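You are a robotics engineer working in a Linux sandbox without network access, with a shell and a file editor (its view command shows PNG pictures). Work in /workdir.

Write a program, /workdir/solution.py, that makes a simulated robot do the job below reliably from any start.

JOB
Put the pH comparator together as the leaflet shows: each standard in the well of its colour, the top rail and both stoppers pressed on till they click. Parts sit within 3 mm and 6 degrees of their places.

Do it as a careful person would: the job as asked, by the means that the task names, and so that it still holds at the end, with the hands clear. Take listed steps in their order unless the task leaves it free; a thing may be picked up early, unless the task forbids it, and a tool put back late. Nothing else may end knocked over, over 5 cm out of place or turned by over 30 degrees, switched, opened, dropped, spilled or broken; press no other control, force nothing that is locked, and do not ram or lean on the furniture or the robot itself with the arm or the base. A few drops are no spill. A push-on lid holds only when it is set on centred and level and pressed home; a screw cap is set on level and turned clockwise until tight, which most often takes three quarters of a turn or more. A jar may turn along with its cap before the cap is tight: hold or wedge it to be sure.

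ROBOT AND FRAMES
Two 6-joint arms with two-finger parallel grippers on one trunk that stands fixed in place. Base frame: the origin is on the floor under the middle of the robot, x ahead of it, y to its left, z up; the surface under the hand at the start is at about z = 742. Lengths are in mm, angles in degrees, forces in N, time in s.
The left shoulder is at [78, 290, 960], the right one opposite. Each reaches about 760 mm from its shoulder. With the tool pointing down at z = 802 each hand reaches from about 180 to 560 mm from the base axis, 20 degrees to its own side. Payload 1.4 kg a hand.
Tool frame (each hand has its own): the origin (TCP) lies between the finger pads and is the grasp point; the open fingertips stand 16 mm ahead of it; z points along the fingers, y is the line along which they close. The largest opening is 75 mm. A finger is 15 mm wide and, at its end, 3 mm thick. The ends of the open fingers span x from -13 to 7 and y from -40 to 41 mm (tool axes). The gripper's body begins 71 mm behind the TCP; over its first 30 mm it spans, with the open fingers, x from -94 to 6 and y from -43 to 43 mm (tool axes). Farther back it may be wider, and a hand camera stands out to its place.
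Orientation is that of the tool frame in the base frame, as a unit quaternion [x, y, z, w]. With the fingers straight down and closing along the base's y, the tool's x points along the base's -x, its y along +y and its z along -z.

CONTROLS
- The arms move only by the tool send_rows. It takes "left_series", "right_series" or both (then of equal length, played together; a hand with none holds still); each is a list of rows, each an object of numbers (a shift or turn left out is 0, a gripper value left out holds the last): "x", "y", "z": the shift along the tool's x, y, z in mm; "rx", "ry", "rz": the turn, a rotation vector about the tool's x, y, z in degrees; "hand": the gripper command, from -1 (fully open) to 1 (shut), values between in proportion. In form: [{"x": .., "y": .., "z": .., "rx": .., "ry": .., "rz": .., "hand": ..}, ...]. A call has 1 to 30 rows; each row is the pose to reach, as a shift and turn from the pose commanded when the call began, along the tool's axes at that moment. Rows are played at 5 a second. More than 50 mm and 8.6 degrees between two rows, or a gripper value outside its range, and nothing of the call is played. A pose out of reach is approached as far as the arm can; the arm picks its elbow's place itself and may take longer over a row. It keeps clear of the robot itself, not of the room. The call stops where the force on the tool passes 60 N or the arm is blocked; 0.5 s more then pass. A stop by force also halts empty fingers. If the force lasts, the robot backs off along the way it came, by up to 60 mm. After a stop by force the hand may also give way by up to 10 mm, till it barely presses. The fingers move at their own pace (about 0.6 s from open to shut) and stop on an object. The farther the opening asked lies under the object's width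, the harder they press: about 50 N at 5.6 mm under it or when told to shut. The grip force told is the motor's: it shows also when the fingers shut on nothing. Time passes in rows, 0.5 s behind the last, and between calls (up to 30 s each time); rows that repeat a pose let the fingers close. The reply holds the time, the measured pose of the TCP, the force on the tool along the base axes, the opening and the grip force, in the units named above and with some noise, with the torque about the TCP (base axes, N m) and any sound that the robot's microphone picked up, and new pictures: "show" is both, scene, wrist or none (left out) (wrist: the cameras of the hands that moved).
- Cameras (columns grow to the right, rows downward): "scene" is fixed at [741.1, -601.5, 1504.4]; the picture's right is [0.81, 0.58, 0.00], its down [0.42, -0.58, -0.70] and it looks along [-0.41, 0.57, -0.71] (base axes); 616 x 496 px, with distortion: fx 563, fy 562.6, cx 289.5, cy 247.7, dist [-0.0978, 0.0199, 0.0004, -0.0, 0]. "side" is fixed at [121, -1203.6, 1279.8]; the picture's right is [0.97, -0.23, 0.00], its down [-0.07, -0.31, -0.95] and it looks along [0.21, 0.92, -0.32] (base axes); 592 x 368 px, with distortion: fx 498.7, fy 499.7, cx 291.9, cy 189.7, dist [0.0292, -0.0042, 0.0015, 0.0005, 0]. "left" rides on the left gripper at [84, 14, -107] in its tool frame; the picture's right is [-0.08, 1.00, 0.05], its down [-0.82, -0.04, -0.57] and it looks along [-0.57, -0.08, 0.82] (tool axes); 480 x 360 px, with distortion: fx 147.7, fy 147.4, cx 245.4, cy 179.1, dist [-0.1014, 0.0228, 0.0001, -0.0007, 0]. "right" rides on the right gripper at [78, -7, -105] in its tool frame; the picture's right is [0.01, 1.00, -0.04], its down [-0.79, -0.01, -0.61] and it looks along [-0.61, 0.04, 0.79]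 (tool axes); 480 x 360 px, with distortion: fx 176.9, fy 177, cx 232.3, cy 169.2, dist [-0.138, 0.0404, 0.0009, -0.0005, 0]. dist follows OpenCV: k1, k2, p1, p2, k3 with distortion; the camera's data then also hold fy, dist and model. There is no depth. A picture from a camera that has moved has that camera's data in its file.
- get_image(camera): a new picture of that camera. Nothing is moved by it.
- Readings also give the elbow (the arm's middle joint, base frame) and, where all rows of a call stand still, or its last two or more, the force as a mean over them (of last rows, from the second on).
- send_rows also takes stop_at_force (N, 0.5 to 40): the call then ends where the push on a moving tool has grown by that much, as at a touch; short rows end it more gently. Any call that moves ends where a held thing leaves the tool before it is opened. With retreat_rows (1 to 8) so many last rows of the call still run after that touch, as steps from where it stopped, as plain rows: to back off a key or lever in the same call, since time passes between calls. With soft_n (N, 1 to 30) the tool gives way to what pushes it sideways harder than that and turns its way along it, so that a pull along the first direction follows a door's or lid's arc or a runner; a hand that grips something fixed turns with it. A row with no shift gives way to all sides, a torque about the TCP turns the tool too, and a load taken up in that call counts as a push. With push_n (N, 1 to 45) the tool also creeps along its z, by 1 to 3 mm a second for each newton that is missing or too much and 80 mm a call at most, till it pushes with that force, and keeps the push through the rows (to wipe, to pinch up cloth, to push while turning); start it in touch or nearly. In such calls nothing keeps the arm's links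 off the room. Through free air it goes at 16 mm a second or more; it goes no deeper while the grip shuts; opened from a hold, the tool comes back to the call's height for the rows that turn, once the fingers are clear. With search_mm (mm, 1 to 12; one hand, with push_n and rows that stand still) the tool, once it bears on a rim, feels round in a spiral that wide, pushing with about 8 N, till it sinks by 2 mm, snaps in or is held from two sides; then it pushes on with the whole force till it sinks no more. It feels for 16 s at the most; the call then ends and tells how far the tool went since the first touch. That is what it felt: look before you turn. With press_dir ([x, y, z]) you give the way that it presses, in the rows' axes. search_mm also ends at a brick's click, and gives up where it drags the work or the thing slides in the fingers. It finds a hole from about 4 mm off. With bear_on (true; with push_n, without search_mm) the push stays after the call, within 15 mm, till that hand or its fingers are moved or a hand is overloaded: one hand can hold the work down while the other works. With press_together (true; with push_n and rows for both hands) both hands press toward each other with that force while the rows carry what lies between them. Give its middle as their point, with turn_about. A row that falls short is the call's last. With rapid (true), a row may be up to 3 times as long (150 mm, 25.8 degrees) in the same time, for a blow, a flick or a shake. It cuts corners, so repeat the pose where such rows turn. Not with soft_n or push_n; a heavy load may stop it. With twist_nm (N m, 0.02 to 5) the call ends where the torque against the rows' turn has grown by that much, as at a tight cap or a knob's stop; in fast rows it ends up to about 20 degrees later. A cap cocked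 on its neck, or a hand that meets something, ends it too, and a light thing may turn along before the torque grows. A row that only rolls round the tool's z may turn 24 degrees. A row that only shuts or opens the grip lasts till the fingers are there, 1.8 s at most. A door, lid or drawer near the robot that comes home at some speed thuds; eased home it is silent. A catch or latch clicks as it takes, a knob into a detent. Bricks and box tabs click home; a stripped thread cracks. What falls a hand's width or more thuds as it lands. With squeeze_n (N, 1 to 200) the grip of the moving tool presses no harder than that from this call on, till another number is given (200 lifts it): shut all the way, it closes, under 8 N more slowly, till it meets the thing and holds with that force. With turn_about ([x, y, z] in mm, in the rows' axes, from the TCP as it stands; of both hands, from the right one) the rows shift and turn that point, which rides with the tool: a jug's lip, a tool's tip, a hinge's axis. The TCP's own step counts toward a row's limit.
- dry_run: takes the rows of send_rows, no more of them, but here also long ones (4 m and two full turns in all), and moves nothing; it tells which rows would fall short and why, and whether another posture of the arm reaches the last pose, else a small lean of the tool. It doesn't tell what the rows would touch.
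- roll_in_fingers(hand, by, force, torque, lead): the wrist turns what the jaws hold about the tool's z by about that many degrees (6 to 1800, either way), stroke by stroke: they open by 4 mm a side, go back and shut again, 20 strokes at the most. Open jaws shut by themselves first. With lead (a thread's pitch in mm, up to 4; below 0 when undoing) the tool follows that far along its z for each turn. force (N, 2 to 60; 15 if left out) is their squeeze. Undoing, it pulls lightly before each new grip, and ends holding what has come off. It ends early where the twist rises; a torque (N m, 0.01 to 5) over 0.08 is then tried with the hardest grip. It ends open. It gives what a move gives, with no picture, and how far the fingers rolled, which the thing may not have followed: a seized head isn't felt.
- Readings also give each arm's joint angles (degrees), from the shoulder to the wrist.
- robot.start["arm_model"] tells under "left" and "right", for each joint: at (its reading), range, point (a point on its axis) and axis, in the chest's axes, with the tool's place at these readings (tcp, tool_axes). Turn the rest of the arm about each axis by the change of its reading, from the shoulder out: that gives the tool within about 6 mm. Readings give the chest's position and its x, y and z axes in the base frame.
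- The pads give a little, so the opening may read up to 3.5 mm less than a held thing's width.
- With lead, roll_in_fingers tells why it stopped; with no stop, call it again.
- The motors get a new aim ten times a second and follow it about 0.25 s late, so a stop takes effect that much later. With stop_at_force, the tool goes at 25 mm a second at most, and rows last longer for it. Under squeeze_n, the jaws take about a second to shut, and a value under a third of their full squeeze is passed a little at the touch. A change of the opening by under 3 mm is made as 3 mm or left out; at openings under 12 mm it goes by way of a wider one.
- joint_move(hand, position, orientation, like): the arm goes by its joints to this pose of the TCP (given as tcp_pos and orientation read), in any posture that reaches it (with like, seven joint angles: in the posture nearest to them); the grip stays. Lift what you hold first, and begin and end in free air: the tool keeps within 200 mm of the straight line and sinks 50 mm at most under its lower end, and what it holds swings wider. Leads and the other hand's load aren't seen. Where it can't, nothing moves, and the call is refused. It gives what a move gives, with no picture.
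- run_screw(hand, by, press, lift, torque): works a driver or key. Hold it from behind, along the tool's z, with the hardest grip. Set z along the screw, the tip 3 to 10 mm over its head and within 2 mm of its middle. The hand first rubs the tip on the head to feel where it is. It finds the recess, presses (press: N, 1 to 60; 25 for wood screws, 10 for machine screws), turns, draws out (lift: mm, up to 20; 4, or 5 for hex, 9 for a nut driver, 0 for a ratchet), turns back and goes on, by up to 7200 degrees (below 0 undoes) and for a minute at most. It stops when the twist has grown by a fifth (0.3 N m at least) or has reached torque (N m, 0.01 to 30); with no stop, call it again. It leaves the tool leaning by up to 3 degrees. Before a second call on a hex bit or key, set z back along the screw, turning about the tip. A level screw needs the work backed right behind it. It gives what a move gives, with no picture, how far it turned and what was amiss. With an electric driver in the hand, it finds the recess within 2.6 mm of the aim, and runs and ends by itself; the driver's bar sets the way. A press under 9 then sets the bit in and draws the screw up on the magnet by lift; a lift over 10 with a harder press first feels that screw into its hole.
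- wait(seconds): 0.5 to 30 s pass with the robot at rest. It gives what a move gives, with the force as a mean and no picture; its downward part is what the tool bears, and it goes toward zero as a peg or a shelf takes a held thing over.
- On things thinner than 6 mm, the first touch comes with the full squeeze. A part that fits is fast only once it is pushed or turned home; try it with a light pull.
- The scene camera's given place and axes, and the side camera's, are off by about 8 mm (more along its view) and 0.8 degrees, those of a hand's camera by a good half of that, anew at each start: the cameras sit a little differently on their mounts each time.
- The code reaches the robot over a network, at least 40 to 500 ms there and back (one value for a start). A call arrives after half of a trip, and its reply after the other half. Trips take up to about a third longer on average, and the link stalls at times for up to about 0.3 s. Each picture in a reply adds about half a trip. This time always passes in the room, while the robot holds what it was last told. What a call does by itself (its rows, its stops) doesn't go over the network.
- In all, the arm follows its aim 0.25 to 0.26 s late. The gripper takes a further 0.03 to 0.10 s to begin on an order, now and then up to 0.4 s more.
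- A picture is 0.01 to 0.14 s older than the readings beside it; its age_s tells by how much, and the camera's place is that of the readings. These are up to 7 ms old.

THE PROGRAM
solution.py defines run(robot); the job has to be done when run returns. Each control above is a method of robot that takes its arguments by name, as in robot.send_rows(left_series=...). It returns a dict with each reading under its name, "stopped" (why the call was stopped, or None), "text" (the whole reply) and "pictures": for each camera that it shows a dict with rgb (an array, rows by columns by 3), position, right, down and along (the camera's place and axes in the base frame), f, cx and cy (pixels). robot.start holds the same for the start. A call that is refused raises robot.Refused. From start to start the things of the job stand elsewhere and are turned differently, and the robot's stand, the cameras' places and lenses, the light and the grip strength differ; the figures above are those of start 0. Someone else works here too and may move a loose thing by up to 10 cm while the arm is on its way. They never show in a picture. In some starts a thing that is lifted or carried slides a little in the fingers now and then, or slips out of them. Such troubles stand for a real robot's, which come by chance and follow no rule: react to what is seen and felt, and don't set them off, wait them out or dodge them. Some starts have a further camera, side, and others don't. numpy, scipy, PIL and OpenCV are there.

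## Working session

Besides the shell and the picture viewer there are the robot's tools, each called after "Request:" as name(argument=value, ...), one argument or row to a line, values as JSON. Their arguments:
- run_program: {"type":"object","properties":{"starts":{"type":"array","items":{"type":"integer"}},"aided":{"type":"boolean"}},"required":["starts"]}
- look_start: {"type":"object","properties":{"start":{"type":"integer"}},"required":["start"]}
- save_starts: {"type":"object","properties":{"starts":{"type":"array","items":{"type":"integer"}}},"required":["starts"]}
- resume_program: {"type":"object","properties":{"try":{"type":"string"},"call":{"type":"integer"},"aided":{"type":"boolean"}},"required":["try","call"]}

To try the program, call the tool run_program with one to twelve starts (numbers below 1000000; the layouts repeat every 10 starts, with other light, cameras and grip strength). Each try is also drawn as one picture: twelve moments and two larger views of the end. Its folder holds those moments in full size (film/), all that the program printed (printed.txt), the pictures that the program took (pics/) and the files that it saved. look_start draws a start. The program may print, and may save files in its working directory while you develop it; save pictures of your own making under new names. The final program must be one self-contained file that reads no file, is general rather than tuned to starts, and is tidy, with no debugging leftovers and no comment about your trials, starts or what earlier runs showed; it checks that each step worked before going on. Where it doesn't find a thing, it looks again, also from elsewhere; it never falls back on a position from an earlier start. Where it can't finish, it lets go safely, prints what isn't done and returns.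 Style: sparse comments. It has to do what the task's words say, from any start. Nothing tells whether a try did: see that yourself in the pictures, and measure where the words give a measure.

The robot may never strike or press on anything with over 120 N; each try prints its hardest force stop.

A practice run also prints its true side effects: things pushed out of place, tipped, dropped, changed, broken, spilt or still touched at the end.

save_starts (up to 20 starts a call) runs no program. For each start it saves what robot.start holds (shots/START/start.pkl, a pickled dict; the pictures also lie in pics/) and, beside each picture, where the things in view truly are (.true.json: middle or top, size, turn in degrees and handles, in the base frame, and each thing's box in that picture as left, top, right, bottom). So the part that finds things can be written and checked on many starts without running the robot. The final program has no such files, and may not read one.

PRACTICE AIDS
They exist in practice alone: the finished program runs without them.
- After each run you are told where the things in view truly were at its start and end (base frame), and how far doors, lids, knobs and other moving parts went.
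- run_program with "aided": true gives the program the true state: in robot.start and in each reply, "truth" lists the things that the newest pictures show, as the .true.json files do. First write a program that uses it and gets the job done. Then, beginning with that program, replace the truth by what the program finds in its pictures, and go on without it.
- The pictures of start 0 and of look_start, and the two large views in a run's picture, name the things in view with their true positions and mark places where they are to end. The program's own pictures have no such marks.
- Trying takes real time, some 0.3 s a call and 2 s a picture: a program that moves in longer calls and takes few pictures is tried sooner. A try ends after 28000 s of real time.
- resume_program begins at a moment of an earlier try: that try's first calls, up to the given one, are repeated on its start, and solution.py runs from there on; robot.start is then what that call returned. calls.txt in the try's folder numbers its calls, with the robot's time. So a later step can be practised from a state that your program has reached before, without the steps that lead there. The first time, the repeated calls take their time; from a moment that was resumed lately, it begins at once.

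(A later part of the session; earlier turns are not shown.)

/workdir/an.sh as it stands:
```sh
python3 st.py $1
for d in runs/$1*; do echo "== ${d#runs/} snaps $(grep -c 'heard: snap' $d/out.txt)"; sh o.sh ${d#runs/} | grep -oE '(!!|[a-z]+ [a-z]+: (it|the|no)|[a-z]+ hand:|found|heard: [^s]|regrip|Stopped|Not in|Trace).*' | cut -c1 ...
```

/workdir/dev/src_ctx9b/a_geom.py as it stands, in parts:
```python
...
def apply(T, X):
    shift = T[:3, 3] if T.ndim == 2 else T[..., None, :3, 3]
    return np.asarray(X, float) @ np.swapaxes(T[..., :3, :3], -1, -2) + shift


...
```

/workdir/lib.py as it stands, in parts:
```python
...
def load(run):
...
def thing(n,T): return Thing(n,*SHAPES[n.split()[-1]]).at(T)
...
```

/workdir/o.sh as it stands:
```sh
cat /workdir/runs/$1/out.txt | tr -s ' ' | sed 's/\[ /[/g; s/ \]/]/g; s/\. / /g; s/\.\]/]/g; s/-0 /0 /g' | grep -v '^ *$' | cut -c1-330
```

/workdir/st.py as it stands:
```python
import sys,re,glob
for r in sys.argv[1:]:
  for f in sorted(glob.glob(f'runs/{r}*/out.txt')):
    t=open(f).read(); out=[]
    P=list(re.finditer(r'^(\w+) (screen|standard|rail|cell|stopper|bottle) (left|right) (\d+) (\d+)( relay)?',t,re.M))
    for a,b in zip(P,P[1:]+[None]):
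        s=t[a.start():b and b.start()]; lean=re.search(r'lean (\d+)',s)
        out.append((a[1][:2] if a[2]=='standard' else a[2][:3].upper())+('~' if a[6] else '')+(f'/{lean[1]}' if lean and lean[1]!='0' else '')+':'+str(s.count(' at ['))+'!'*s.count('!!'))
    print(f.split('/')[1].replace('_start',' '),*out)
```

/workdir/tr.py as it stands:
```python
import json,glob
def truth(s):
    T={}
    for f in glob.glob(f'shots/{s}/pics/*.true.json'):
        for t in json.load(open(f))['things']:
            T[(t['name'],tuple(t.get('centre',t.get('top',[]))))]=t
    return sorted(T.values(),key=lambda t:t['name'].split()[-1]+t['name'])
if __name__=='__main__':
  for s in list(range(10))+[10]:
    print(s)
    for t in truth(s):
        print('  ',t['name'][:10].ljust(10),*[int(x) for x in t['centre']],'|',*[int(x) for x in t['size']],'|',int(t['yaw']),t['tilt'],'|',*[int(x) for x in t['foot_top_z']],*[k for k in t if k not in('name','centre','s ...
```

Request:
run_program(
  starts=[120,121,130,131,132,133,134,135,136,137,138,139],
)

```text
start 120: the program ran to its end; ended at 1189 s after 486 calls; force stops 0; side effects: none; picture: runs/046_start120/film.png
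truly, at the start (base frame, mm): green standard middle [468.0, 286.0, 780.0], turned -167.0 degrees; purple standard middle [301.0, 206.0, 780.0], turned 159.0 degrees; orange standard middle [352.0, 274.0, 780.0], turned -172.0 degrees; blue standard middle [295.0, 268.0, 780.0], turned -149.0 degrees; red standard middle [417.0, 218.0, 780.0], turned 113.0 degrees; teal standard middle [407.0, 254.0, 780.0], turned 72.0 degrees; yellow standard middle [359.0, 212.0, 780.0], turned 149.0 degrees; opal screen middle [332.0, -287.0, 779.0], turned -81.0 degrees; comparator cell middle [510.0, -260.0, 775.0], turned -117.0 degrees; comparator cell middle [464.0, -303.0, 775.0], turned -138.0 degrees; indicator bottle middle [545.0, -316.0, 778.0], turned 158.0 degrees; top rail middle [342.0, -24.0, 764.0], turned -86.0 degrees; cell stopper middle [365.0, -193.0, 760.0], turned -65.0 degrees; cell stopper middle [382.0, -99.0, 760.0], turned 8.0 degrees; brown work board middle [446.0, -28.0, 755.0], turned -84.0 degrees; comparator block middle [472.0, -25.0, 785.0], turned -84.0 degrees
truly, at the end (base frame, mm): green standard middle [488.0, -24.0, 788.0], turned -157.0 degrees; purple standard middle [498.0, -116.0, 788.0], turned 90.0 degrees; orange standard middle [482.0, 38.0, 788.0], turned -132.0 degrees; blue standard middle [495.0, -85.0, 788.0], turned 141.0 degrees; red standard middle [479.0, 69.0, 788.0], turned 143.0 degrees; teal standard middle [492.0, -55.0, 788.0], turned 94.0 degrees; yellow standard middle [486.0, 7.0, 788.0], turned -161.0 degrees; opal screen middle [504.0, -22.0, 787.0], turned 96.0 degrees; comparator cell middle [445.0, -13.0, 783.0], turned -107.0 degrees; comparator cell middle [439.0, 49.0, 783.0], turned -99.0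 degrees; indicator bottle middle [453.0, -97.0, 786.0], turned 179.0 degrees; top rail middle [488.0, -24.0, 821.0], turned -84.0 degrees; cell stopper middle [445.0, -13.0, 810.0], turned -65.0 degrees; cell stopper middle [439.0, 49.0, 810.0], turned 28.0 degrees
DONE cpu 95 pics 103

start 121: the program ran to its end; ended at 2057 s after 742 calls; force stops 0; side effects: none; picture: runs/046_start121/film.png
truly, at the start (base frame, mm): green standard middle [527.0, 326.0, 770.0], turned -56.0 degrees; purple standard middle [563.0, 368.0, 770.0], turned 59.0 degrees; orange standard middle [464.0, 378.0, 770.0], turned 34.0 degrees; blue standard middle [519.0, 386.0, 770.0], turned -36.0 degrees; red standard middle [416.0, 311.0, 770.0], turned -153.0 degrees; teal standard middle [383.0, 365.0, 770.0], turned 88.0 degrees; yellow standard middle [472.0, 318.0, 770.0], turned -47.0 degrees; opal screen middle [482.0, -166.0, 769.0], turned 98.0 degrees; comparator cell middle [452.0, -141.0, 765.0], turned 152.0 degrees; comparator cell middle [546.0, -194.0, 765.0], turned 168.0 degrees; indicator bottle middle [604.0, -293.0, 761.0], turned 162.0 degrees; top rail middle [419.0, 170.0, 751.0], turned 108.0 degrees; cell stopper middle [674.0, -158.0, 750.0], turned -10.0 degrees; cell stopper middle [544.0, -299.0, 743.0], turned -167.0 degrees
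truly, at the end (base frame, mm): green standard middle [623.0, 105.0, 777.0], turned -49.0 degrees; purple standard middle [634.0, 16.0, 777.0], turned 71.0 degrees; orange standard middle [616.0, 164.0, 777.0], turned 33.0 degrees; blue standard middle [630.0, 46.0, 777.0], turned -56.0 degrees; red standard middle [613.0, 194.0, 777.0], turned -136.0 degrees; teal standard middle [627.0, 75.0, 777.0], turned 58.0 degrees; yellow standard middle [619.0, 135.0, 777.0], turned -37.0 degrees; opal screen middle [638.0, 107.0, 776.0], turned 97.0 degrees; comparator cell middle [581.0, 115.0, 773.0], turned 179.0 degrees; comparator cell middle [575.0, 174.0, 773.0], turned -149.0 degrees; indicator bottle middle [592.0, 34.0, 775.0], turned -169.0 degrees; top rail middle [623.0, 105.0, 809.0], turned 97.0 degrees; cell stopper middle [581.0, 115.0, 799.0], turned 28.0 degrees; cell stopper middle [575.0, 174.0, 799.0], turned -104.0 degrees
DONE cpu 245 pics 175

start 130: the program ran to its end; ended at 1231 s after 491 calls; force stops 0; side effects: none; picture: runs/046_start130/film.png
truly, at the start (base frame, mm): green standard middle [468.0, 286.0, 780.0], turned -167.0 degrees; purple standard middle [301.0, 206.0, 780.0], turned 159.0 degrees; orange standard middle [352.0, 274.0, 780.0], turned -172.0 degrees; blue standard middle [295.0, 268.0, 780.0], turned -149.0 degrees; red standard middle [417.0, 218.0, 780.0], turned 113.0 degrees; teal standard middle [407.0, 254.0, 780.0], turned 72.0 degrees; yellow standard middle [359.0, 212.0, 780.0], turned 149.0 degrees; opal screen middle [332.0, -287.0, 779.0], turned -81.0 degrees; comparator cell middle [510.0, -260.0, 775.0], turned -117.0 degrees; comparator cell middle [464.0, -303.0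, 775.0], turned -138.0 degrees; indicator bottle middle [545.0, -316.0, 778.0], turned 158.0 degrees; top rail middle [342.0, -24.0, 764.0], turned -86.0 degrees; cell stopper middle [365.0, -193.0, 760.0], turned -65.0 degrees; cell stopper middle [382.0, -99.0, 760.0], turned 8.0 degrees; brown work board middle [446.0, -28.0, 755.0], turned -84.0 degrees; comparator block middle [472.0, -25.0, 785.0], turned -84.0 degrees
truly, at the end (base frame, mm): green standard middle [488.0, -24.0, 788.0], turned -157.0 degrees; purple standard middle [498.0, -116.0, 788.0], turned 89.0 degrees; orange standard middle [482.0, 38.0, 788.0], turned -133.0 degrees; blue standard middle [495.0, -85.0, 788.0], turned 150.0 degrees; red standard middle [479.0, 68.0, 788.0], turned 153.0 degrees; teal standard middle [491.0, -55.0, 788.0], turned 93.0 degrees; yellow standard middle [485.0, 7.0, 788.0], turned -161.0 degrees; opal screen middle [504.0, -21.0, 787.0], turned 96.0 degrees; comparator cell middle [445.0, -12.0, 783.0], turned -107.0 degrees; comparator cell middle [439.0, 49.0, 783.0], turned -99.0 degrees; indicator bottle middle [453.0, -97.0, 786.0], turned 168.0 degrees; top rail middle [488.0, -24.0, 821.0], turned -84.0 degrees; cell stopper middle [445.0, -12.0, 810.0], turned -65.0 degrees; cell stopper middle [439.0, 49.0, 810.0], turned 27.0 degrees
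DONE cpu 87 pics 99

start 131: the program ran to its end; ended at 1268 s after 528 calls; force stops 0; side effects: none; picture: runs/046_start131/film.png
truly, at the start (base frame, mm): green standard middle [527.0, 326.0, 770.0], turned -56.0 degrees; purple standard middle [563.0, 368.0, 770.0], turned 59.0 degrees; orange standard middle [464.0, 378.0, 770.0], turned 34.0 degrees; blue standard middle [519.0, 386.0, 770.0], turned -36.0 degrees; red standard middle [416.0, 311.0, 770.0], turned -153.0 degrees; teal standard middle [383.0, 365.0, 770.0], turned 88.0 degrees; yellow standard middle [472.0, 318.0, 770.0], turned -47.0 degrees; opal screen middle [482.0, -166.0, 769.0], turned 98.0 degrees; comparator cell middle [452.0, -141.0, 765.0], turned 152.0 degrees; comparator cell middle [546.0, -194.0, 765.0], turned 168.0 degrees; indicator bottle middle [604.0, -293.0, 761.0], turned 162.0 degrees; top rail middle [419.0, 170.0, 751.0], turned 108.0 degrees; cell stopper middle [674.0, -158.0, 750.0], turned -10.0 degrees; cell stopper middle [544.0, -299.0, 743.0], turned -167.0 degrees
truly, at the end (base frame, mm): green standard middle [606.0, 97.0, 777.0], turned -47.0 degrees; purple standard middle [617.0, 8.0, 777.0], turned 59.0 degrees; orange standard middle [599.0, 157.0, 777.0], turned 34.0 degrees; blue standard middle [614.0, 38.0, 777.0], turned -37.0 degrees; red standard middle [595.0, 186.0, 777.0], turned -133.0 degrees; teal standard middle [610.0, 68.0, 777.0], turned 49.0 degrees; yellow standard middle [602.0, 127.0, 777.0], turned -37.0 degrees; opal screen middle [621.0, 99.0, 776.0], turned 97.0 degrees; comparator cell middle [557.0, 166.0, 773.0], turned -169.0 degrees; comparator cell middle [564.0, 107.0, 773.0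], turned -162.0 degrees; indicator bottle middle [575.0, 26.0, 775.0], turned -168.0 degrees; top rail middle [606.0, 97.0, 809.0], turned 97.0 degrees; cell stopper middle [564.0, 107.0, 799.0], turned 20.0 degrees; cell stopper middle [557.0, 166.0, 799.0], turned -118.0 degrees
DONE cpu 113 pics 109

start 132: the program ran to its end; ended at 1466 s after 525 calls; force stops 0; side effects: none; picture: runs/046_start132/film.png
truly, at the start (base frame, mm): green standard middle [553.0, 108.0, 766.0], turned 160.0 degrees; purple standard middle [452.0, 87.0, 766.0], turned 24.0 degrees; orange standard middle [503.0, 59.0, 766.0], turned -43.0 degrees; blue standard middle [510.0, 146.0, 766.0], turned -131.0 degrees; red standard middle [566.0, 144.0, 766.0], turned 142.0 degrees; teal standard middle [464.0, 126.0, 766.0], turned 79.0 degrees; yellow standard middle [608.0, 164.0, 766.0], turned -37.0 degrees; opal screen middle [436.0, -396.0, 766.0], turned 88.0 degrees; comparator cell middle [465.0, -494.0, 762.0], turned 161.0 degrees; comparator cell middle [416.0, -218.0, 762.0], turned -73.0 degrees; indicator bottle middle [550.0, -542.0, 757.0], turned 23.0 degrees; top rail middle [453.0, -158.0, 751.0], turned 88.0 degrees; cell stopper middle [537.0, -327.0, 747.0], turned -16.0 degrees; cell stopper middle [486.0, -244.0, 747.0], turned 77.0 degrees; brown work board middle [561.0, -155.0, 742.0], turned -92.0 degrees
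truly, at the end (base frame, mm): green standard middle [603.0, -157.0, 774.0], turned 120.0 degrees; purple standard middle [599.0, -246.0, 774.0], turned -26.0 degrees; orange standard middle [605.0, -97.0, 774.0], turned -84.0 degrees; blue standard middle [600.0, -217.0, 774.0], turned 179.0 degrees; red standard middle [606.0, -67.0, 774.0], turned 122.0 degrees; teal standard middle [601.0, -186.0, 774.0], turned 29.0 degrees; yellow standard middle [603.0, -126.0, 774.0], turned -106.0 degrees; opal screen middle [617.0, -157.0, 773.0], turned -92.0 degrees; comparator cell middle [563.0, -140.0, 769.0], turned -159.0 degrees; comparator cell middle [564.0, -80.0, 769.0], turned -63.0 degrees; indicator bottle middle [560.0, -223.0, 772.0], turned 53.0 degrees; top rail middle [602.0, -157.0, 806.0], turned 88.0 degrees; cell stopper middle [563.0, -140.0, 796.0], turned 96.0 degrees; cell stopper middle [564.0, -80.0, 796.0], turned 117.0 degrees
DONE cpu 123 pics 111

start 133: the program ran to its end; ended at 1494 s after 585 calls; force stops 0; side effects: none; picture: runs/046_start133/film.png
truly, at the start (base frame, mm): green standard middle [438.0, 276.0, 782.0], turned 120.0 degrees; purple standard middle [562.0, 246.0, 782.0], turned -86.0 degrees; orange standard middle [558.0, 306.0, 782.0], turned -140.0 degrees; blue standard middle [604.0, 336.0, 782.0], turned 45.0 degrees; red standard middle [486.0, 323.0, 782.0], turned -20.0 degrees; teal standard middle [496.0, 266.0, 782.0], turned -31.0 degrees; yellow standard middle [451.0, 239.0, 782.0], turned 77.0 degrees; opal screen middle [490.0, -255.0, 781.0], turned 107.0 degrees; comparator cell middle [543.0, -324.0, 777.0], turned 74.0 degrees; comparator cell middle [440.0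, -342.0, 770.0], turned 47.0 degrees; indicator bottle middle [630.0, -398.0, 773.0], turned 150.0 degrees; top rail middle [502.0, 215.0, 760.0], turned 6.0 degrees; cell stopper middle [526.0, -164.0, 762.0], turned 165.0 degrees; cell stopper middle [425.0, -122.0, 755.0], turned -49.0 degrees
truly, at the end (base frame, mm): green standard middle [663.0, 13.0, 789.0], turned 115.0 degrees; purple standard middle [664.0, -77.0, 789.0], turned -137.0 degrees; orange standard middle [662.0, 72.0, 789.0], turned -143.0 degrees; blue standard middle [663.0, -47.0, 789.0], turned 22.0 degrees; red standard middle [662.0, 101.0, 789.0], turned -23.0 degrees; teal standard middle [663.0, -17.0, 789.0], turned -44.0 degrees; yellow standard middle [662.0, 42.0, 789.0], turned 76.0 degrees; opal screen middle [678.0, 13.0, 788.0], turned -89.0 degrees; comparator cell middle [622.0, 27.0, 785.0], turned 121.0 degrees; comparator cell middle [622.0, 86.0, 785.0], turned 92.0 degrees; indicator bottle middle [624.0, -54.0, 787.0], turned -173.0 degrees; top rail middle [663.0, 12.0, 821.0], turned -89.0 degrees; cell stopper middle [622.0, 27.0, 811.0], turned -160.0 degrees; cell stopper middle [622.0, 86.0, 811.0], turned -61.0 degrees
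DONE cpu 127 pics 120

start 134: the program ran to its end; ended at 1406 s after 556 calls; force stops 0; side effects: none; picture: runs/046_start134/film.png
truly, at the start (base frame, mm): green standard middle [379.0, 254.0, 768.0], turned 15.0 degrees; purple standard middle [419.0, 327.0, 768.0], turned -93.0 degrees; orange standard middle [323.0, 240.0, 768.0], turned 67.0 degrees; blue standard middle [364.0, 314.0, 768.0], turned 87.0 degrees; red standard middle [251.0, 262.0, 768.0], turned 76.0 degrees; teal standard middle [268.0, 226.0, 768.0], turned 75.0 degrees; yellow standard middle [308.0, 300.0, 768.0], turned 163.0 degrees; opal screen middle [403.0, -250.0, 767.0], turned 100.0 degrees; comparator cell middle [369.0, -128.0, 763.0], turned 130.0 degrees; comparator cell middle [532.0, -214.0, 763.0], turned 61.0 degrees; indicator bottle middle [591.0, -258.0, 766.0], turned -95.0 degrees; top rail middle [308.0, 72.0, 751.0], turned -68.0 degrees; cell stopper middle [408.0, -385.0, 740.0], turned -42.0 degrees; cell stopper middle [308.0, -151.0, 740.0], turned -133.0 degrees; brown work board middle [442.0, 20.0, 743.0], turned -76.0 degrees; comparator block middle [466.0, 26.0, 772.0], turned -76.0 degrees
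truly, at the end (base frame, mm): green standard middle [484.0, 28.0, 775.0], turned 45.0 degrees; purple standard middle [505.0, -60.0, 775.0], turned -93.0 degrees; orange standard middle [469.0, 87.0, 775.0], turned 137.0 degrees; blue standard middle [498.0, -31.0, 775.0], turned 77.0 degrees; red standard middle [462.0, 117.0, 775.0], turned 176.0 degrees; teal standard middle [491.0, -1.0, 775.0], turned 4.0 degrees; yellow standard middle [476.0, 58.0, 775.0], turned 123.0 degrees; opal screen middle [499.0, 31.0, 774.0], turned 104.0 degrees; comparator cell middle [440.0, 33.0, 770.0], turned 120.0 degrees; comparator cell middle [425.0, 92.0, 770.0], turned 90.0 degrees; indicator bottle middle [460.0, -47.0, 773.0], turned -73.0 degrees; top rail middle [484.0, 28.0, 808.0], turned -76.0 degrees; cell stopper middle [425.0, 92.0, 797.0], turned 46.0 degrees; cell stopper middle [440.0, 33.0, 797.0], turned -64.0 degrees
DONE cpu 200 pics 117

start 135: the program ran to its end; ended at 1187 s after 489 calls; force stops 0; side effects: none; picture: runs/046_start135/film.png
truly, at the start (base frame, mm): green standard middle [335.0, 217.0, 783.0], turned 12.0 degrees; purple standard middle [400.0, 162.0, 783.0], turned -66.0 degrees; orange standard middle [457.0, 169.0, 783.0], turned -68.0 degrees; blue standard middle [463.0, 211.0, 783.0], turned -41.0 degrees; red standard middle [401.0, 203.0, 783.0], turned -50.0 degrees; teal standard middle [342.0, 155.0, 783.0], turned -113.0 degrees; yellow standard middle [507.0, 238.0, 783.0], turned 179.0 degrees; opal screen middle [404.0, -339.0, 782.0], turned 97.0 degrees; comparator cell middle [352.0, -188.0, 778.0], turned -4.0 degrees; comparator cell middle [509.0, -337.0, 778.0], turned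 38.0 degrees; indicator bottle middle [513.0, -471.0, 773.0], turned -177.0 degrees; top rail middle [398.0, -69.0, 766.0], turned 97.0 degrees; cell stopper middle [430.0, -306.0, 762.0], turned -54.0 degrees; cell stopper middle [536.0, -245.0, 762.0], turned 114.0 degrees; brown work board middle [492.0, -74.0, 758.0], turned -83.0 degrees; comparator block middle [517.0, -71.0, 787.0], turned -83.0 degrees
truly, at the end (base frame, mm): green standard middle [534.0, -69.0, 790.0], turned -38.0 degrees; purple standard middle [546.0, -161.0, 790.0], turned -127.0 degrees; orange standard middle [527.0, -8.0, 790.0], turned -48.0 degrees; blue standard middle [542.0, -130.0, 790.0], turned -91.0 degrees; red standard middle [523.0, 23.0, 790.0], turned -21.0 degrees; teal standard middle [538.0, -99.0, 790.0], turned -163.0 degrees; yellow standard middle [530.0, -39.0, 790.0], turned 178.0 degrees; opal screen middle [550.0, -68.0, 789.0], turned -83.0 degrees; comparator cell middle [484.0, 2.0, 785.0], turned -14.0 degrees; comparator cell middle [492.0, -58.0, 785.0], turned 69.0 degrees; indicator bottle middle [502.0, -143.0, 788.0], turned -147.0 degrees; top rail middle [534.0, -69.0, 823.0], turned -83.0 degrees; cell stopper middle [492.0, -58.0, 812.0], turned -24.0 degrees; cell stopper middle [484.0, 2.0, 812.0], turned -137.0 degrees
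DONE cpu 113 pics 103

start 136: the program ran to its end; ended at 1308 s after 512 calls; force stops 0; side effects: none; picture: runs/046_start136/film.png
truly, at the start (base frame, mm): green standard middle [330.0, 269.0, 782.0], turned -92.0 degrees; purple standard middle [356.0, 233.0, 782.0], turned -80.0 degrees; orange standard middle [288.0, 195.0, 782.0], turned -154.0 degrees; blue standard middle [288.0, 284.0, 782.0], turned 19.0 degrees; red standard middle [411.0, 215.0, 782.0], turned 111.0 degrees; teal standard middle [459.0, 315.0, 782.0], turned 42.0 degrees; yellow standard middle [402.0, 305.0, 782.0], turned 64.0 degrees; opal screen middle [381.0, -255.0, 781.0], turned 95.0 degrees; comparator cell middle [433.0, -367.0, 777.0], turned -125.0 degrees; comparator cell middle [563.0, -254.0, 777.0], turned 128.0 degrees; indicator bottle middle [472.0, -406.0, 772.0], turned 41.0 degrees; top rail middle [348.0, -6.0, 765.0], turned 107.0 degrees; cell stopper middle [512.0, -152.0, 761.0], turned 18.0 degrees; cell stopper middle [412.0, -235.0, 761.0], turned 15.0 degrees; brown work board middle [462.0, 3.0, 757.0], turned -80.0 degrees; comparator block middle [486.0, 7.0, 786.0], turned -80.0 degrees
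truly, at the end (base frame, mm): green standard middle [503.0, 10.0, 789.0], turned -31.0 degrees; purple standard middle [521.0, -81.0, 789.0], turned -129.0 degrees; orange standard middle [491.0, 70.0, 789.0], turned -73.0 degrees; blue standard middle [515.0, -50.0, 789.0], turned -40.0 degrees; red standard middle [486.0, 101.0, 789.0], turned 151.0 degrees; teal standard middle [509.0, -20.0, 789.0], turned 52.0 degrees; yellow standard middle [497.0, 40.0, 789.0], turned 76.0 degrees; opal screen middle [519.0, 12.0, 788.0], turned 101.0 degrees; comparator cell middle [459.0, 18.0, 784.0], turned -74.0 degrees; comparator cell middle [448.0, 78.0, 784.0], turned 158.0 degrees; indicator bottle middle [475.0, -66.0, 787.0], turned 81.0 degrees; top rail middle [503.0, 10.0, 822.0], turned -79.0 degrees; cell stopper middle [459.0, 18.0, 811.0], turned -12.0 degrees; cell stopper middle [448.0, 78.0, 811.0], turned 47.0 degrees
DONE cpu 122 pics 106

start 137: the program ran to its end; ended at 1304 s after 489 calls; force stops 0; side effects: none; picture: runs/046_start137/film.png
truly, at the start (base frame, mm): green standard middle [472.0, 45.0, 768.0], turned 61.0 degrees; purple standard middle [528.0, 38.0, 768.0], turned 63.0 degrees; orange standard middle [472.0, 135.0, 768.0], turned -129.0 degrees; blue standard middle [396.0, 71.0, 768.0], turned 177.0 degrees; red standard middle [423.0, 113.0, 768.0], turned 40.0 degrees; teal standard middle [592.0, 92.0, 768.0], turned 168.0 degrees; yellow standard middle [533.0, 127.0, 768.0], turned 70.0 degrees; opal screen middle [355.0, -434.0, 767.0], turned 83.0 degrees; comparator cell middle [376.0, -578.0, 756.0], turned 18.0 degrees; comparator cell middle [423.0, -366.0, 764.0], turned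 -118.0 degrees; indicator bottle middle [483.0, -545.0, 766.0], turned -101.0 degrees; top rail middle [416.0, -106.0, 752.0], turned -83.0 degrees; cell stopper middle [324.0, -269.0, 741.0], turned 39.0 degrees; cell stopper middle [308.0, -523.0, 748.0], turned -28.0 degrees; brown work board middle [503.0, -202.0, 744.0], turned -97.0 degrees; comparator block middle [528.0, -205.0, 773.0], turned -97.0 degrees
truly, at the end (base frame, mm): green standard middle [547.0, -208.0, 776.0], turned 11.0 degrees; purple standard middle [535.0, -298.0, 776.0], turned 13.0 degrees; orange standard middle [554.0, -148.0, 776.0], turned -176.0 degrees; blue standard middle [539.0, -268.0, 776.0], turned 127.0 degrees; red standard middle [558.0, -118.0, 776.0], turned 0.0 degrees; teal standard middle [543.0, -238.0, 776.0], turned 128.0 degrees; yellow standard middle [550.0, -178.0, 776.0], turned 21.0 degrees; opal screen middle [562.0, -209.0, 775.0], turned -97.0 degrees; comparator cell middle [516.0, -127.0, 771.0], turned 67.0 degrees; comparator cell middle [508.0, -188.0, 771.0], turned -109.0 degrees; indicator bottle middle [497.0, -271.0, 774.0], turned -71.0 degrees; top rail middle [547.0, -208.0, 808.0], turned 83.0 degrees; cell stopper middle [508.0, -188.0, 798.0], turned 69.0 degrees; cell stopper middle [516.0, -127.0, 798.0], turned 62.0 degrees; comparator block middle [531.0, -206.0, 773.0], turned -97.0 degrees
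DONE cpu 101 pics 107

start 138: the program ran to its end; ended at 1401 s after 586 calls; force stops 0; side effects: none; picture: runs/046_start138/film.png
truly, at the start (base frame, mm): green standard middle [327.0, 181.0, 770.0], turned -56.0 degrees; purple standard middle [384.0, 240.0, 770.0], turned -79.0 degrees; orange standard middle [381.0, 202.0, 770.0], turned 115.0 degrees; blue standard middle [495.0, 237.0, 770.0], turned -127.0 degrees; red standard middle [440.0, 238.0, 770.0], turned 7.0 degrees; teal standard middle [329.0, 241.0, 770.0], turned 31.0 degrees; yellow standard middle [438.0, 178.0, 770.0], turned 2.0 degrees; opal screen middle [316.0, -298.0, 769.0], turned 89.0 degrees; comparator cell middle [522.0, -360.0, 766.0], turned 114.0 degrees; comparator cell middle [352.0, -267.0, 766.0], turned 4.0 degrees; indicator bottle middle [378.0, -491.0, 761.0], turned -137.0 degrees; top rail middle [340.0, -37.0, 755.0], turned 89.0 degrees; cell stopper middle [414.0, -346.0, 751.0], turned -151.0 degrees; cell stopper middle [307.0, -48.0, 751.0], turned 30.0 degrees; brown work board middle [437.0, -58.0, 746.0], turned -91.0 degrees; comparator block middle [461.0, -59.0, 775.0], turned -91.0 degrees
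truly, at the end (base frame, mm): green standard middle [478.0, -59.0, 778.0], turned -117.0 degrees; purple standard middle [475.0, -148.0, 778.0], turned -148.0 degrees; orange standard middle [479.0, -1.0, 778.0], turned 145.0 degrees; blue standard middle [476.0, -119.0, 778.0], turned -127.0 degrees; red standard middle [480.0, 30.0, 778.0], turned 26.0 degrees; teal standard middle [477.0, -89.0, 778.0], turned 91.0 degrees; yellow standard middle [478.0, -30.0, 778.0], turned 21.0 degrees; opal screen middle [492.0, -60.0, 777.0], turned 89.0 degrees; comparator cell middle [440.0, 15.0, 773.0], turned 164.0 degrees; comparator cell middle [438.0, -43.0, 773.0], turned -16.0 degrees; indicator bottle middle [436.0, -125.0, 776.0], turned -106.0 degrees; top rail middle [477.0, -59.0, 809.0], turned 88.0 degrees; cell stopper middle [438.0, -43.0, 799.0], turned -102.0 degrees; cell stopper middle [440.0, 15.0, 799.0], turned 59.0 degrees
DONE cpu 106 pics 113

start 139: the program ran to its end; ended at 1476 s after 577 calls; force stops 0; side effects: none; picture: runs/046_start139/film.png
truly, at the start (base frame, mm): green standard middle [478.0, 34.0, 772.0], turned -117.0 degrees; purple standard middle [596.0, 16.0, 772.0], turned -5.0 degrees; orange standard middle [537.0, 25.0, 772.0], turned -94.0 degrees; blue standard middle [463.0, 88.0, 772.0], turned 154.0 degrees; red standard middle [603.0, 107.0, 772.0], turned 154.0 degrees; teal standard middle [665.0, 70.0, 772.0], turned -161.0 degrees; yellow standard middle [547.0, 89.0, 772.0], turned 173.0 degrees; opal screen middle [397.0, -474.0, 771.0], turned 81.0 degrees; comparator cell middle [465.0, -402.0, 767.0], turned -130.0 degrees; comparator cell middle [384.0, -369.0,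 767.0], turned -36.0 degrees; indicator bottle middle [458.0, -519.0, 770.0], turned -126.0 degrees; top rail middle [447.0, -191.0, 755.0], turned 76.0 degrees; cell stopper middle [392.0, -250.0, 751.0], turned -67.0 degrees; cell stopper middle [438.0, -483.0, 751.0], turned -135.0 degrees; brown work board middle [561.0, -236.0, 746.0], turned -99.0 degrees; comparator block middle [586.0, -240.0, 777.0], turned -99.0 degrees
truly, at the end (base frame, mm): green standard middle [602.0, -244.0, 780.0], turned -168.0 degrees; purple standard middle [587.0, -338.0, 780.0], turned -65.0 degrees; orange standard middle [612.0, -181.0, 780.0], turned -124.0 degrees; blue standard middle [592.0, -306.0, 780.0], turned 104.0 degrees; red standard middle [617.0, -149.0, 780.0], turned 115.0 degrees; teal standard middle [597.0, -275.0, 780.0], turned 143.0 degrees; yellow standard middle [607.0, -212.0, 780.0], turned 123.0 degrees; opal screen middle [617.0, -245.0, 779.0], turned -99.0 degrees; comparator cell middle [562.0, -221.0, 775.0], turned -118.0 degrees; comparator cell middle [573.0, -158.0, 775.0], turned 5.0 degrees; indicator bottle middle [548.0, -308.0, 778.0], turned -97.0 degrees; top rail middle [602.0, -244.0, 814.0], turned 81.0 degrees; cell stopper middle [573.0, -158.0, 803.0], turned -38.0 degrees; cell stopper middle [562.0, -221.0, 803.0], turned -86.0 degrees
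DONE cpu 124 pics 117
```

```bash
cd /workdir && sh an.sh 046
```

```text
046 120 SCR:1 pu:1 bl:2 te:1 gr:1 ye:1 or:1 re:1 RAI:1 CEL:1 CEL:1 STO:2 STO:1 BOT:1
046 121 SCR/6:5 pu:1 bl:1 te:1 gr:1 ye:2 or:2 re:1 RAI/9:1 CEL:1 CEL:3 STO:1 STO:0 STO~:1 STO:1 BOT:1
046 130 SCR:2 pu:1 bl:1 te:1 gr:1 ye:1 or:1 re:1 RAI:1 CEL:1 CEL:1 STO:1 STO:1 BOT:1
046 131 SCR/6:1 pu:1 bl:1 te:2 gr:1 ye:6 or:1 re:1 RAI/9:1 CEL:2 CEL:2 STO:1 STO:1 BOT:1
046 132 SCR/12:1 pu:1 bl:1 te:2 gr:1 ye~:1 ye:1 or:1 re:1 RAI/6:1 CEL:2 CEL:1 STO:1 STO:1 BOT:1
046 133 SCR/27:2 pu~:1 pu:2 bl:1 te:2 gr:3 ye:4 or:2 re:1 RAI/24:1 CEL:1 CEL:1 STO:1 STO:1 BOT:1
046 134 SCR:1 pu:1 bl:2 te:2 gr:1 ye:1 or:1 re:1 RAI:0 RAI~/36:1 RAI:1 CEL:1 CEL:1 STO:1 STO:1 BOT:1
046 135 SCR/6:1 pu:1 bl:1 te:1 gr:1 ye:1 or:2 re:1 RAI:1 CEL:1 CEL:1 STO:1 STO:1 BOT:2
046 136 SCR:1 pu:1 bl:2 te:2 gr:1 ye:2 or:1 re:1 RAI:1 CEL:1 CEL:1 STO:1 STO:1 BOT:1
046 137 SCR:2 pu:1 bl:6 te:1 gr:1 ye:1 or:1 re:1 RAI:1 CEL:1 CEL:1 STO:1 STO:1 BOT:1
046 138 SCR:1 pu:2 bl:1 te:6 gr:4 ye:2 or:1 re:1 RAI:1 CEL:3 CEL:1 STO:1 STO:1 BOT:1
046 139 SCR/9:1 pu:1 bl:1 te~:1 te:1 gr:1 ye:1 or:2 re:1 RAI/6:3 CEL:1 CEL:3 STO:4 STO:1 BOT:1
== 046_start120 snaps 3

== 046_start121 snaps 3
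 1 found [-97 -281 39] 0 0| 1 regrip [0.8 -2.4 0.1 0.4 0.3 -0.1] | 1 outer stopper: it isn't where it was| 1 found [-113 -385 2] 0 0| 1 found [-171 -104 9] 0 6|
== 046_start130 snaps 3
 1 regrip [3 2.8 4.2 -0.7 0.4 0.1] |
== 046_start131 snaps 3

== 046_start132 snaps 3
 1 found [-156 238 29] 0 0|
== 046_start133 snaps 3
 1 found [-30 73 36] 0 0|
== 046_start134 snaps 3
 1 top rail: it isn't where it was| 1 found [-165 81 10] 90 -176| 1 found [-135 18 14] 0 0|
== 046_start135 snaps 3

== 046_start136 snaps 3

== 046_start137 snaps 3
 1 regrip [6.2 5.6 9.2 -1.3 0.5 0.6] |
== 046_start138 snaps 3

== 046_start139 snaps 3
 1 found [-157 299 29] 0 17|
```

```bash
cd /workdir && sh o.sh 046_start133 | grep -oE 'released, block.*' | cut -c16- | tr '\n' ' '; echo; sh o.sh 046_start133 | sed -n '1,/^red/p' | grep -v 'lifts' | sed -E 's/in hand \[[^]]*\]//' | cut -c1-190 | head -48; for s in 130 137; do sh o.sh 046_start$s | head -6 | cut -c1-250; done
```

```text
 [1.3 0.8 -0.2]  [11.9 2.3 2.4]  [12.9 2.4 2.6]  [12.7 2.7 2.8]  [14.9 1.5 3.1]  [18.8 0.8 2.6]  [21.6 -5.7 1.7]  [28.5 -6.3 -0]  [30.9 -6.8 -1.1]  [31.4 -6.6 -1.4]  [32.5 -6.6 -1.9]  [32.9 -6.5 -2.2]  [33.9 -5.8 -2.3]  [39.3 -4.7 -3.5]  [39.1 -4.8 -3.6] 
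opal screen right 27 22 1.5 check [-0.3 -0.1 -0.3] 0.55 0.74 1.1 gap 2.9 off [-1.6 0.6 -0.8]
 lean 27 5.5 2.1 
  0.56 0.7 2.2 0.9 at [0.8 0.7 22.1 0.9 0.7 21.8] rub [1.4 0 18.2 1.6 0 19] 
  0.61 0.68 1.0 0.7 at [1.3 0 21.8 1.4 0 21.3] rub [1.4 0 17.1 1.2 0 18] 
 released, block [1.3 0.8 -0.2]
purple standard left 27 27 relay 0.7 check [-0.7 0 0] 0.62 0.61 1.5 1.3 gap 12.9 off [-1 -0.4 -1.9]
 lean 0 0.4 
  0.5 0.59 1.4 1.8 1.1 1.1 1.1 at [-1.4 -0.5 15.6] then [-1 -0.8 7.4] 12 [-0.2 -0.2 1] then [0.1 -1.6 -0.2] 12 [0.4 -0.7 3.1] 
 released, block [11.9 2.3 2.4]
found [-30 73 36] 0 0
purple standard right 45 10 1.6 check [-0.2 -0.3 -0] 0.61 0.71 1.8 1.1 gap 13.1 off [-0.4 -0.7 -1]
 lean 0 3.1 2.5 1.1 
  0.5 0.69 1.8 0.6 at [-0.3 0.1 21.2] then [6.6 1.3 18.4] 18 [-1.3 0.4 2.6] 
  0.47 0.71 0.8 1.1 1.3 0.4 at [-1.4 0.3 22] then [-0.5 0.6 14.5] 18 [0.3 0.2 2] then [0.3 0.5 -0.1] 18 [-0.4 0.6 2.1] 
 released, block [12.9 2.4 2.6]
blue standard left 50 20 1.4 check [-0.2 -0.1 0] 0.57 0.61 1.0 gap 12.8 off [0.6 -0.6 0.9]
 lean 0 1.7 
  0.51 0.64 1.7 1.0 1.0 0.1 at [-0.7 0.5 21.5] then [-0.8 0.6 12.1] 18 [0.7 -0.5 1.5] then [-0.1 0.3 -1.3] 18 [0.8 0.1 2.8] 
 released, block [12.7 2.7 2.8]
teal standard left 50 11 1.9 check [-0.6 0.1 0] 0.56 0.61 0.9 gap 12.8 off [1 -0.9 -0]
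 lean 0 2.5 1.6 
  0.47 0.65 2.8 1.5 0.8 at [-1.6 0.1 22.2] then [4.1 -2.6 18.2] 18 [1.3 -0.6 4.3] 
  0.47 0.62 1.4 0.8 at [-1.8 0.5 20] then [-1.1 0.3 12.7] 18 [1.4 0.2 1.5] then [-0.6 -0.4 -0.2] 18 [-0.9 -0.2 2.1] 
 released, block [14.9 1.5 3.1]
green standard left 45 10 1.6 check [-0.2 0 -0] 0.56 0.54 0.4 gap 12.9 off [0 0 -0.3]
 lean 0 4.0 1.1 
  0.51 0.69 1.2 2.4 2.6 1.4 2.3 1.1 at [-0.2 0.7 22.6] then [7.8 -2.6 18.5] 18 [0.2 -0.6 3.8] 
  0.47 0.66 3.1 0.7 at [-1.4 0.6 22.7] then [-0.6 -0.2 17.1] 18 [0.1 0.4 3.8] 
  0.41 0.69 0.7 at [-0.8 -0.1 21.6] then [-1.1 -0.3 14] 18 [0.1 0.1 1.3] then [-0.6 -0.6 -0] 18 [-0.6 0.6 0.7] 
 released, block [18.8 0.8 2.6]
yellow standard left 45 8 0.8 check [-0.4 0.3 -0] 0.58 0.57 0.4 gap 12.9 off [1 -0.5 0]
 lean 0 0.8 
  0.5 0.69 1.6 0.9 at [-0.4 0.2 20.2] then [5.6 -2.9 18.9] 18 [-0.6 -0.4 4] 
  0.46 0.67 1.1 0.5 at [-1.5 0.9 20.8] then [-0.2 -0.1 17.7] 18 [-0.3 0.5 3.2] 
  0.49 0.65 0.7 at [-1.5 -0.4 20.8] then [0.5 -1.7 18.3] 18 [-1.3 -1 3.1] 
  0.47 0.64 3.5 2.3 1.5 2.1 1.4 1.2 at [-1.2 1.4 19.6] then [1.3 0.2 8.4] 18 [-0.8 1 -0.3] then [4.3 -0.7 0.9] 18 [0.6 -0.6 3.4] 
 released, block [21.6 -5.7 1.7]
orange standard left 45 8 0.7 check [-0.6 0 0] 0.56 0.61 1.9 0.8 gap 12.9 off [0.5 0.4 0.5]
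 lean 0 1.5 
  0.44 0.68 0.7 at [-0.3 -0.3 21.3] then [1.8 -1.3 18.5] 18 [-0.9 0.1 3.3] 
  0.49 0.69 2.1 1.3 1.0 1.6 0.7 at [-1.4 -0.1 22.4] then [0.3 -0.3 13.4] 18 [0.2 -0.7 2.2] then [3.1 -0.9 0.3] 18 [-1 -0.1 2.8] 
 released, block [28.5 -6.3 -0]
red standard left 45 10 0.3 check [0 -0.2 0] 0.55 0.58 0.8 gap 12.9 off [0.3 -1 0.5]
opal screen right 21 5 1.4 check [0.1 -0.2 -0.1] 0.69 0.76 1.8 0.7 gap 3.4 off [0.6 0.2 0.7]
 lean 0 5.2 1.3 
 in hand [0.7 -0.4 0.2 -0.2 -0.7 0.4] 0.69 0.7 2.7 1.9 at [0.4 2.4 31 0.3 2.6 24.2] way -7 [1.8 2.4 29.5 1 2.5 24] gap 3.4 off [3 2.8 4.2]
regrip [3 2.8 4.2 -0.7 0.4 0.1] 
 in hand [0.7 0.2 -0.2 0.1 -0.1 0.2] 0.74 0.72 0.8 at [0.2 5.7 30.1 0.8 5.9 22] way -7 [-0.8 4.7 20.1 -0.1 4.8 12.8] pull [-0.2 1 11 -0.5 1 11.9] then [0.2 0.8 -0.6 -0.2 0.8 0] 18 [0.7 0 0.5] 
 released, block [0.1 -0.2 -0.1]
opal screen right 21 6 0.4 check [-0.1 0.1 -0.3] 0.79 0.7 0.3 gap 2.9 off [-0.5 0.1 -0.6]
 lean 0 3.2 3.6 2.8 2.4 
 in hand [0.8 -0.3 0.1 0.2 -0.2 0.2] 0.72 0.73 4.3 2.6 2.6 2.5 2.3 at [0.6 3.2 31.5 0.4 3.2 25.6] way -7 [3.8 3.7 32.2 2.8 3.8 25.4] gap 2.9 off [6.2 5.6 9.2]
regrip [6.2 5.6 9.2 -1.3 0.5 0.6] 
 in hand [-0.6 -0.3 0.3 0.2 -0.2 0.1] 0.72 0.74 2.6 1.8 1.6 2.1 0.5 at [0.3 5.4 27.7 0.9 5.5 20.6] way -7 [0 5.7 20.7 1.1 5.9 12.8] pull [-0.7 1 9.5 0 1 10.9] then [-0.9 2.3 -0.1 0.1 2.3 0.9] 18 [1.1 -0.8 2.7] 
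 released, block [0 -0.4 -0.1]
```

```bash
cd /workdir && export OMP_NUM_THREADS=1 OPENBLAS_NUM_THREADS=1 && cat > t.py <<'E'
from lib import *
np.set_printoptions(precision=1)
for r,n in(('046_start137',15),('046_start130',12)):
  L,V,arms=load('runs/'+r)
  H=[v for v in V if v.held]
  g=H[0].grip; s=thing('opal screen',None)
  for m in L['moves']:
    if H[1].i-2<m['i']<H[1].i+n: print(m['i'],apply(m['tool']@g,s.feet).ravel().round(1),m['force'],L['log'][m['i']][2]['right_torque'][0],L['log'][m['i']][2]['right_finger_gap'],m['cmd'][-1]-m['q'])
E
python3 t.py | tr -s ' '
```

```text
114 [ 17.8 97.7 43.4 18.3 -99.6 44.4] [0.1 0.5 1.1] 0.07 2.9 [-0.4 1.7 0.1 -0.4 0.6 -0.8]
116 [ 18.2 103.9 41.3 18.7 -93.3 34.4] [0.8 0.9 2.6] -0.03 2.9 [-0.4 1.3 0.9 -1.1 -1.2 -1.1]
117 [ 14.9 103. 40. 16.2 -94.2 34.1] [0.9 0.6 2.8] -0.29 2.9 [-0.5 1.8 0.7 -1.4 -1.5 -1.2]
118 [ 15.7 102.9 40.1 16.8 -94.3 34. ] [-0.4 2. 3.9] -0.35 2.9 [-0.5 2. 0.7 -1.4 -1.7 -1.2]
119 [ 15.3 103.4 39.5 16.4 -93.8 33.8] [-0.5 0.3 4. ] -0.33 2.9 [-0.7 2. 1. -1.8 -1.9 -1.4]
120 [ 15.5 102.7 38.8 15.9 -94.5 33.4] [-0.4 1.2 5.9] -0.62 2.9 [-0.7 2.1 1.1 -1.9 -2.2 -1.6]
122 [ 18.8 103.3 39.6 18.4 -93.9 33.2] [-6.9 -0.4 1.6] -0.23 2.9 [-0.4 2.6 -1.8 0.9 -1.6 -1.3]
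123 [ 21.4 104. 59.3 21.1 -93.1 52.3] [ 1.3 0.8 -2.1] -0.03 2.9 [-0.3 -2.3 -1.3 0.9 -1. -0.8]
124 [ 1. 99.9 33.2 1. -97.4 34.1] [ 0.6 -0.8 1.9] 0.14 2.9 [ 0.3 1.7 1. -1.3 0.6 0.6]
126 [ 4.2 101. 37.7 4.3 -96.2 36.4] [5.5 1. 0.2] -0.02 12.8 [-0.4 -1.6 0.8 -0.6 -1. -0.9]
128 [ 6.6 101.8 57.5 7.1 -95.5 55.3] [-1. 0.4 -2.2] -0.02 2.9 [-0.3 -2. -1.7 1. -1. -0.8]
129 [ 16.1 101.8 54.8 16.5 -95.5 52.7] [-8.1 -0.8 -1.6] -0.06 2.9 [-0.3 1.8 -2.2 1.3 -1. -0.7]
115 [ 14.8 99.3 39.3 15.1 -98. 38.7] [ 4.2 2.5 -2. ] -0.05 3.4 [-0.5 -2.5 0. -0.5 -1.1 -0.7]
117 [ 13.7 101.9 36.3 13.8 -95.4 31.8] [ 0.1 -0.1 2.2] -0.28 3.4 [-0.6 1.4 0.2 -1.1 -1.4 -1.2]
118 [ 15.7 100.9 37.9 15.9 -96.3 33.6] [0.7 1.8 4.9] -0.4 3.4 [-0.5 1.4 0.8 -1.8 -1.5 -1.2]
120 [ 17. 100.9 36.5 16.7 -96.4 33.4] [-6.5 -2.1 1.1] -0.31 3.4 [-0.7 2.4 -1.5 0.4 -2.3 -1.1]
121 [ 15.7 99.6 48.6 15.6 -97.6 45.5] [-0.8 -0.3 -3.1] -0.05 3.4 [-0.3 -2.6 -1.8 0.7 -1. -0.5]
122 [ 0.5 97.5 32.3 -0.8 -99.8 33.6] [5.2 1.3 9.3] -0.31 3.4 [ 0.3 1.6 1.5 -2.1 0.5 0.6]
124 [ 2.5 100. 31.6 1. -97.3 30.7] [-2.5 -0.7 0.2] -0.05 13.4 [-0.5 1.5 -1. 0.8 -1.4 -1.1]
126 [ 1.7 98.1 45.9 0.7 -99.2 44.9] [ 1.5 0.3 -2.9] -0.02 3.4 [-0.2 -2.7 -1.1 0.1 -1.1 -0.5]
127 [ 14.3 100.2 45.2 14. -97.1 43.6] [-6.6 -2.5 -2. ] -0.01 3.4 [-0.5 1.4 -1.9 0.8 -1.1 -0.7]
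```

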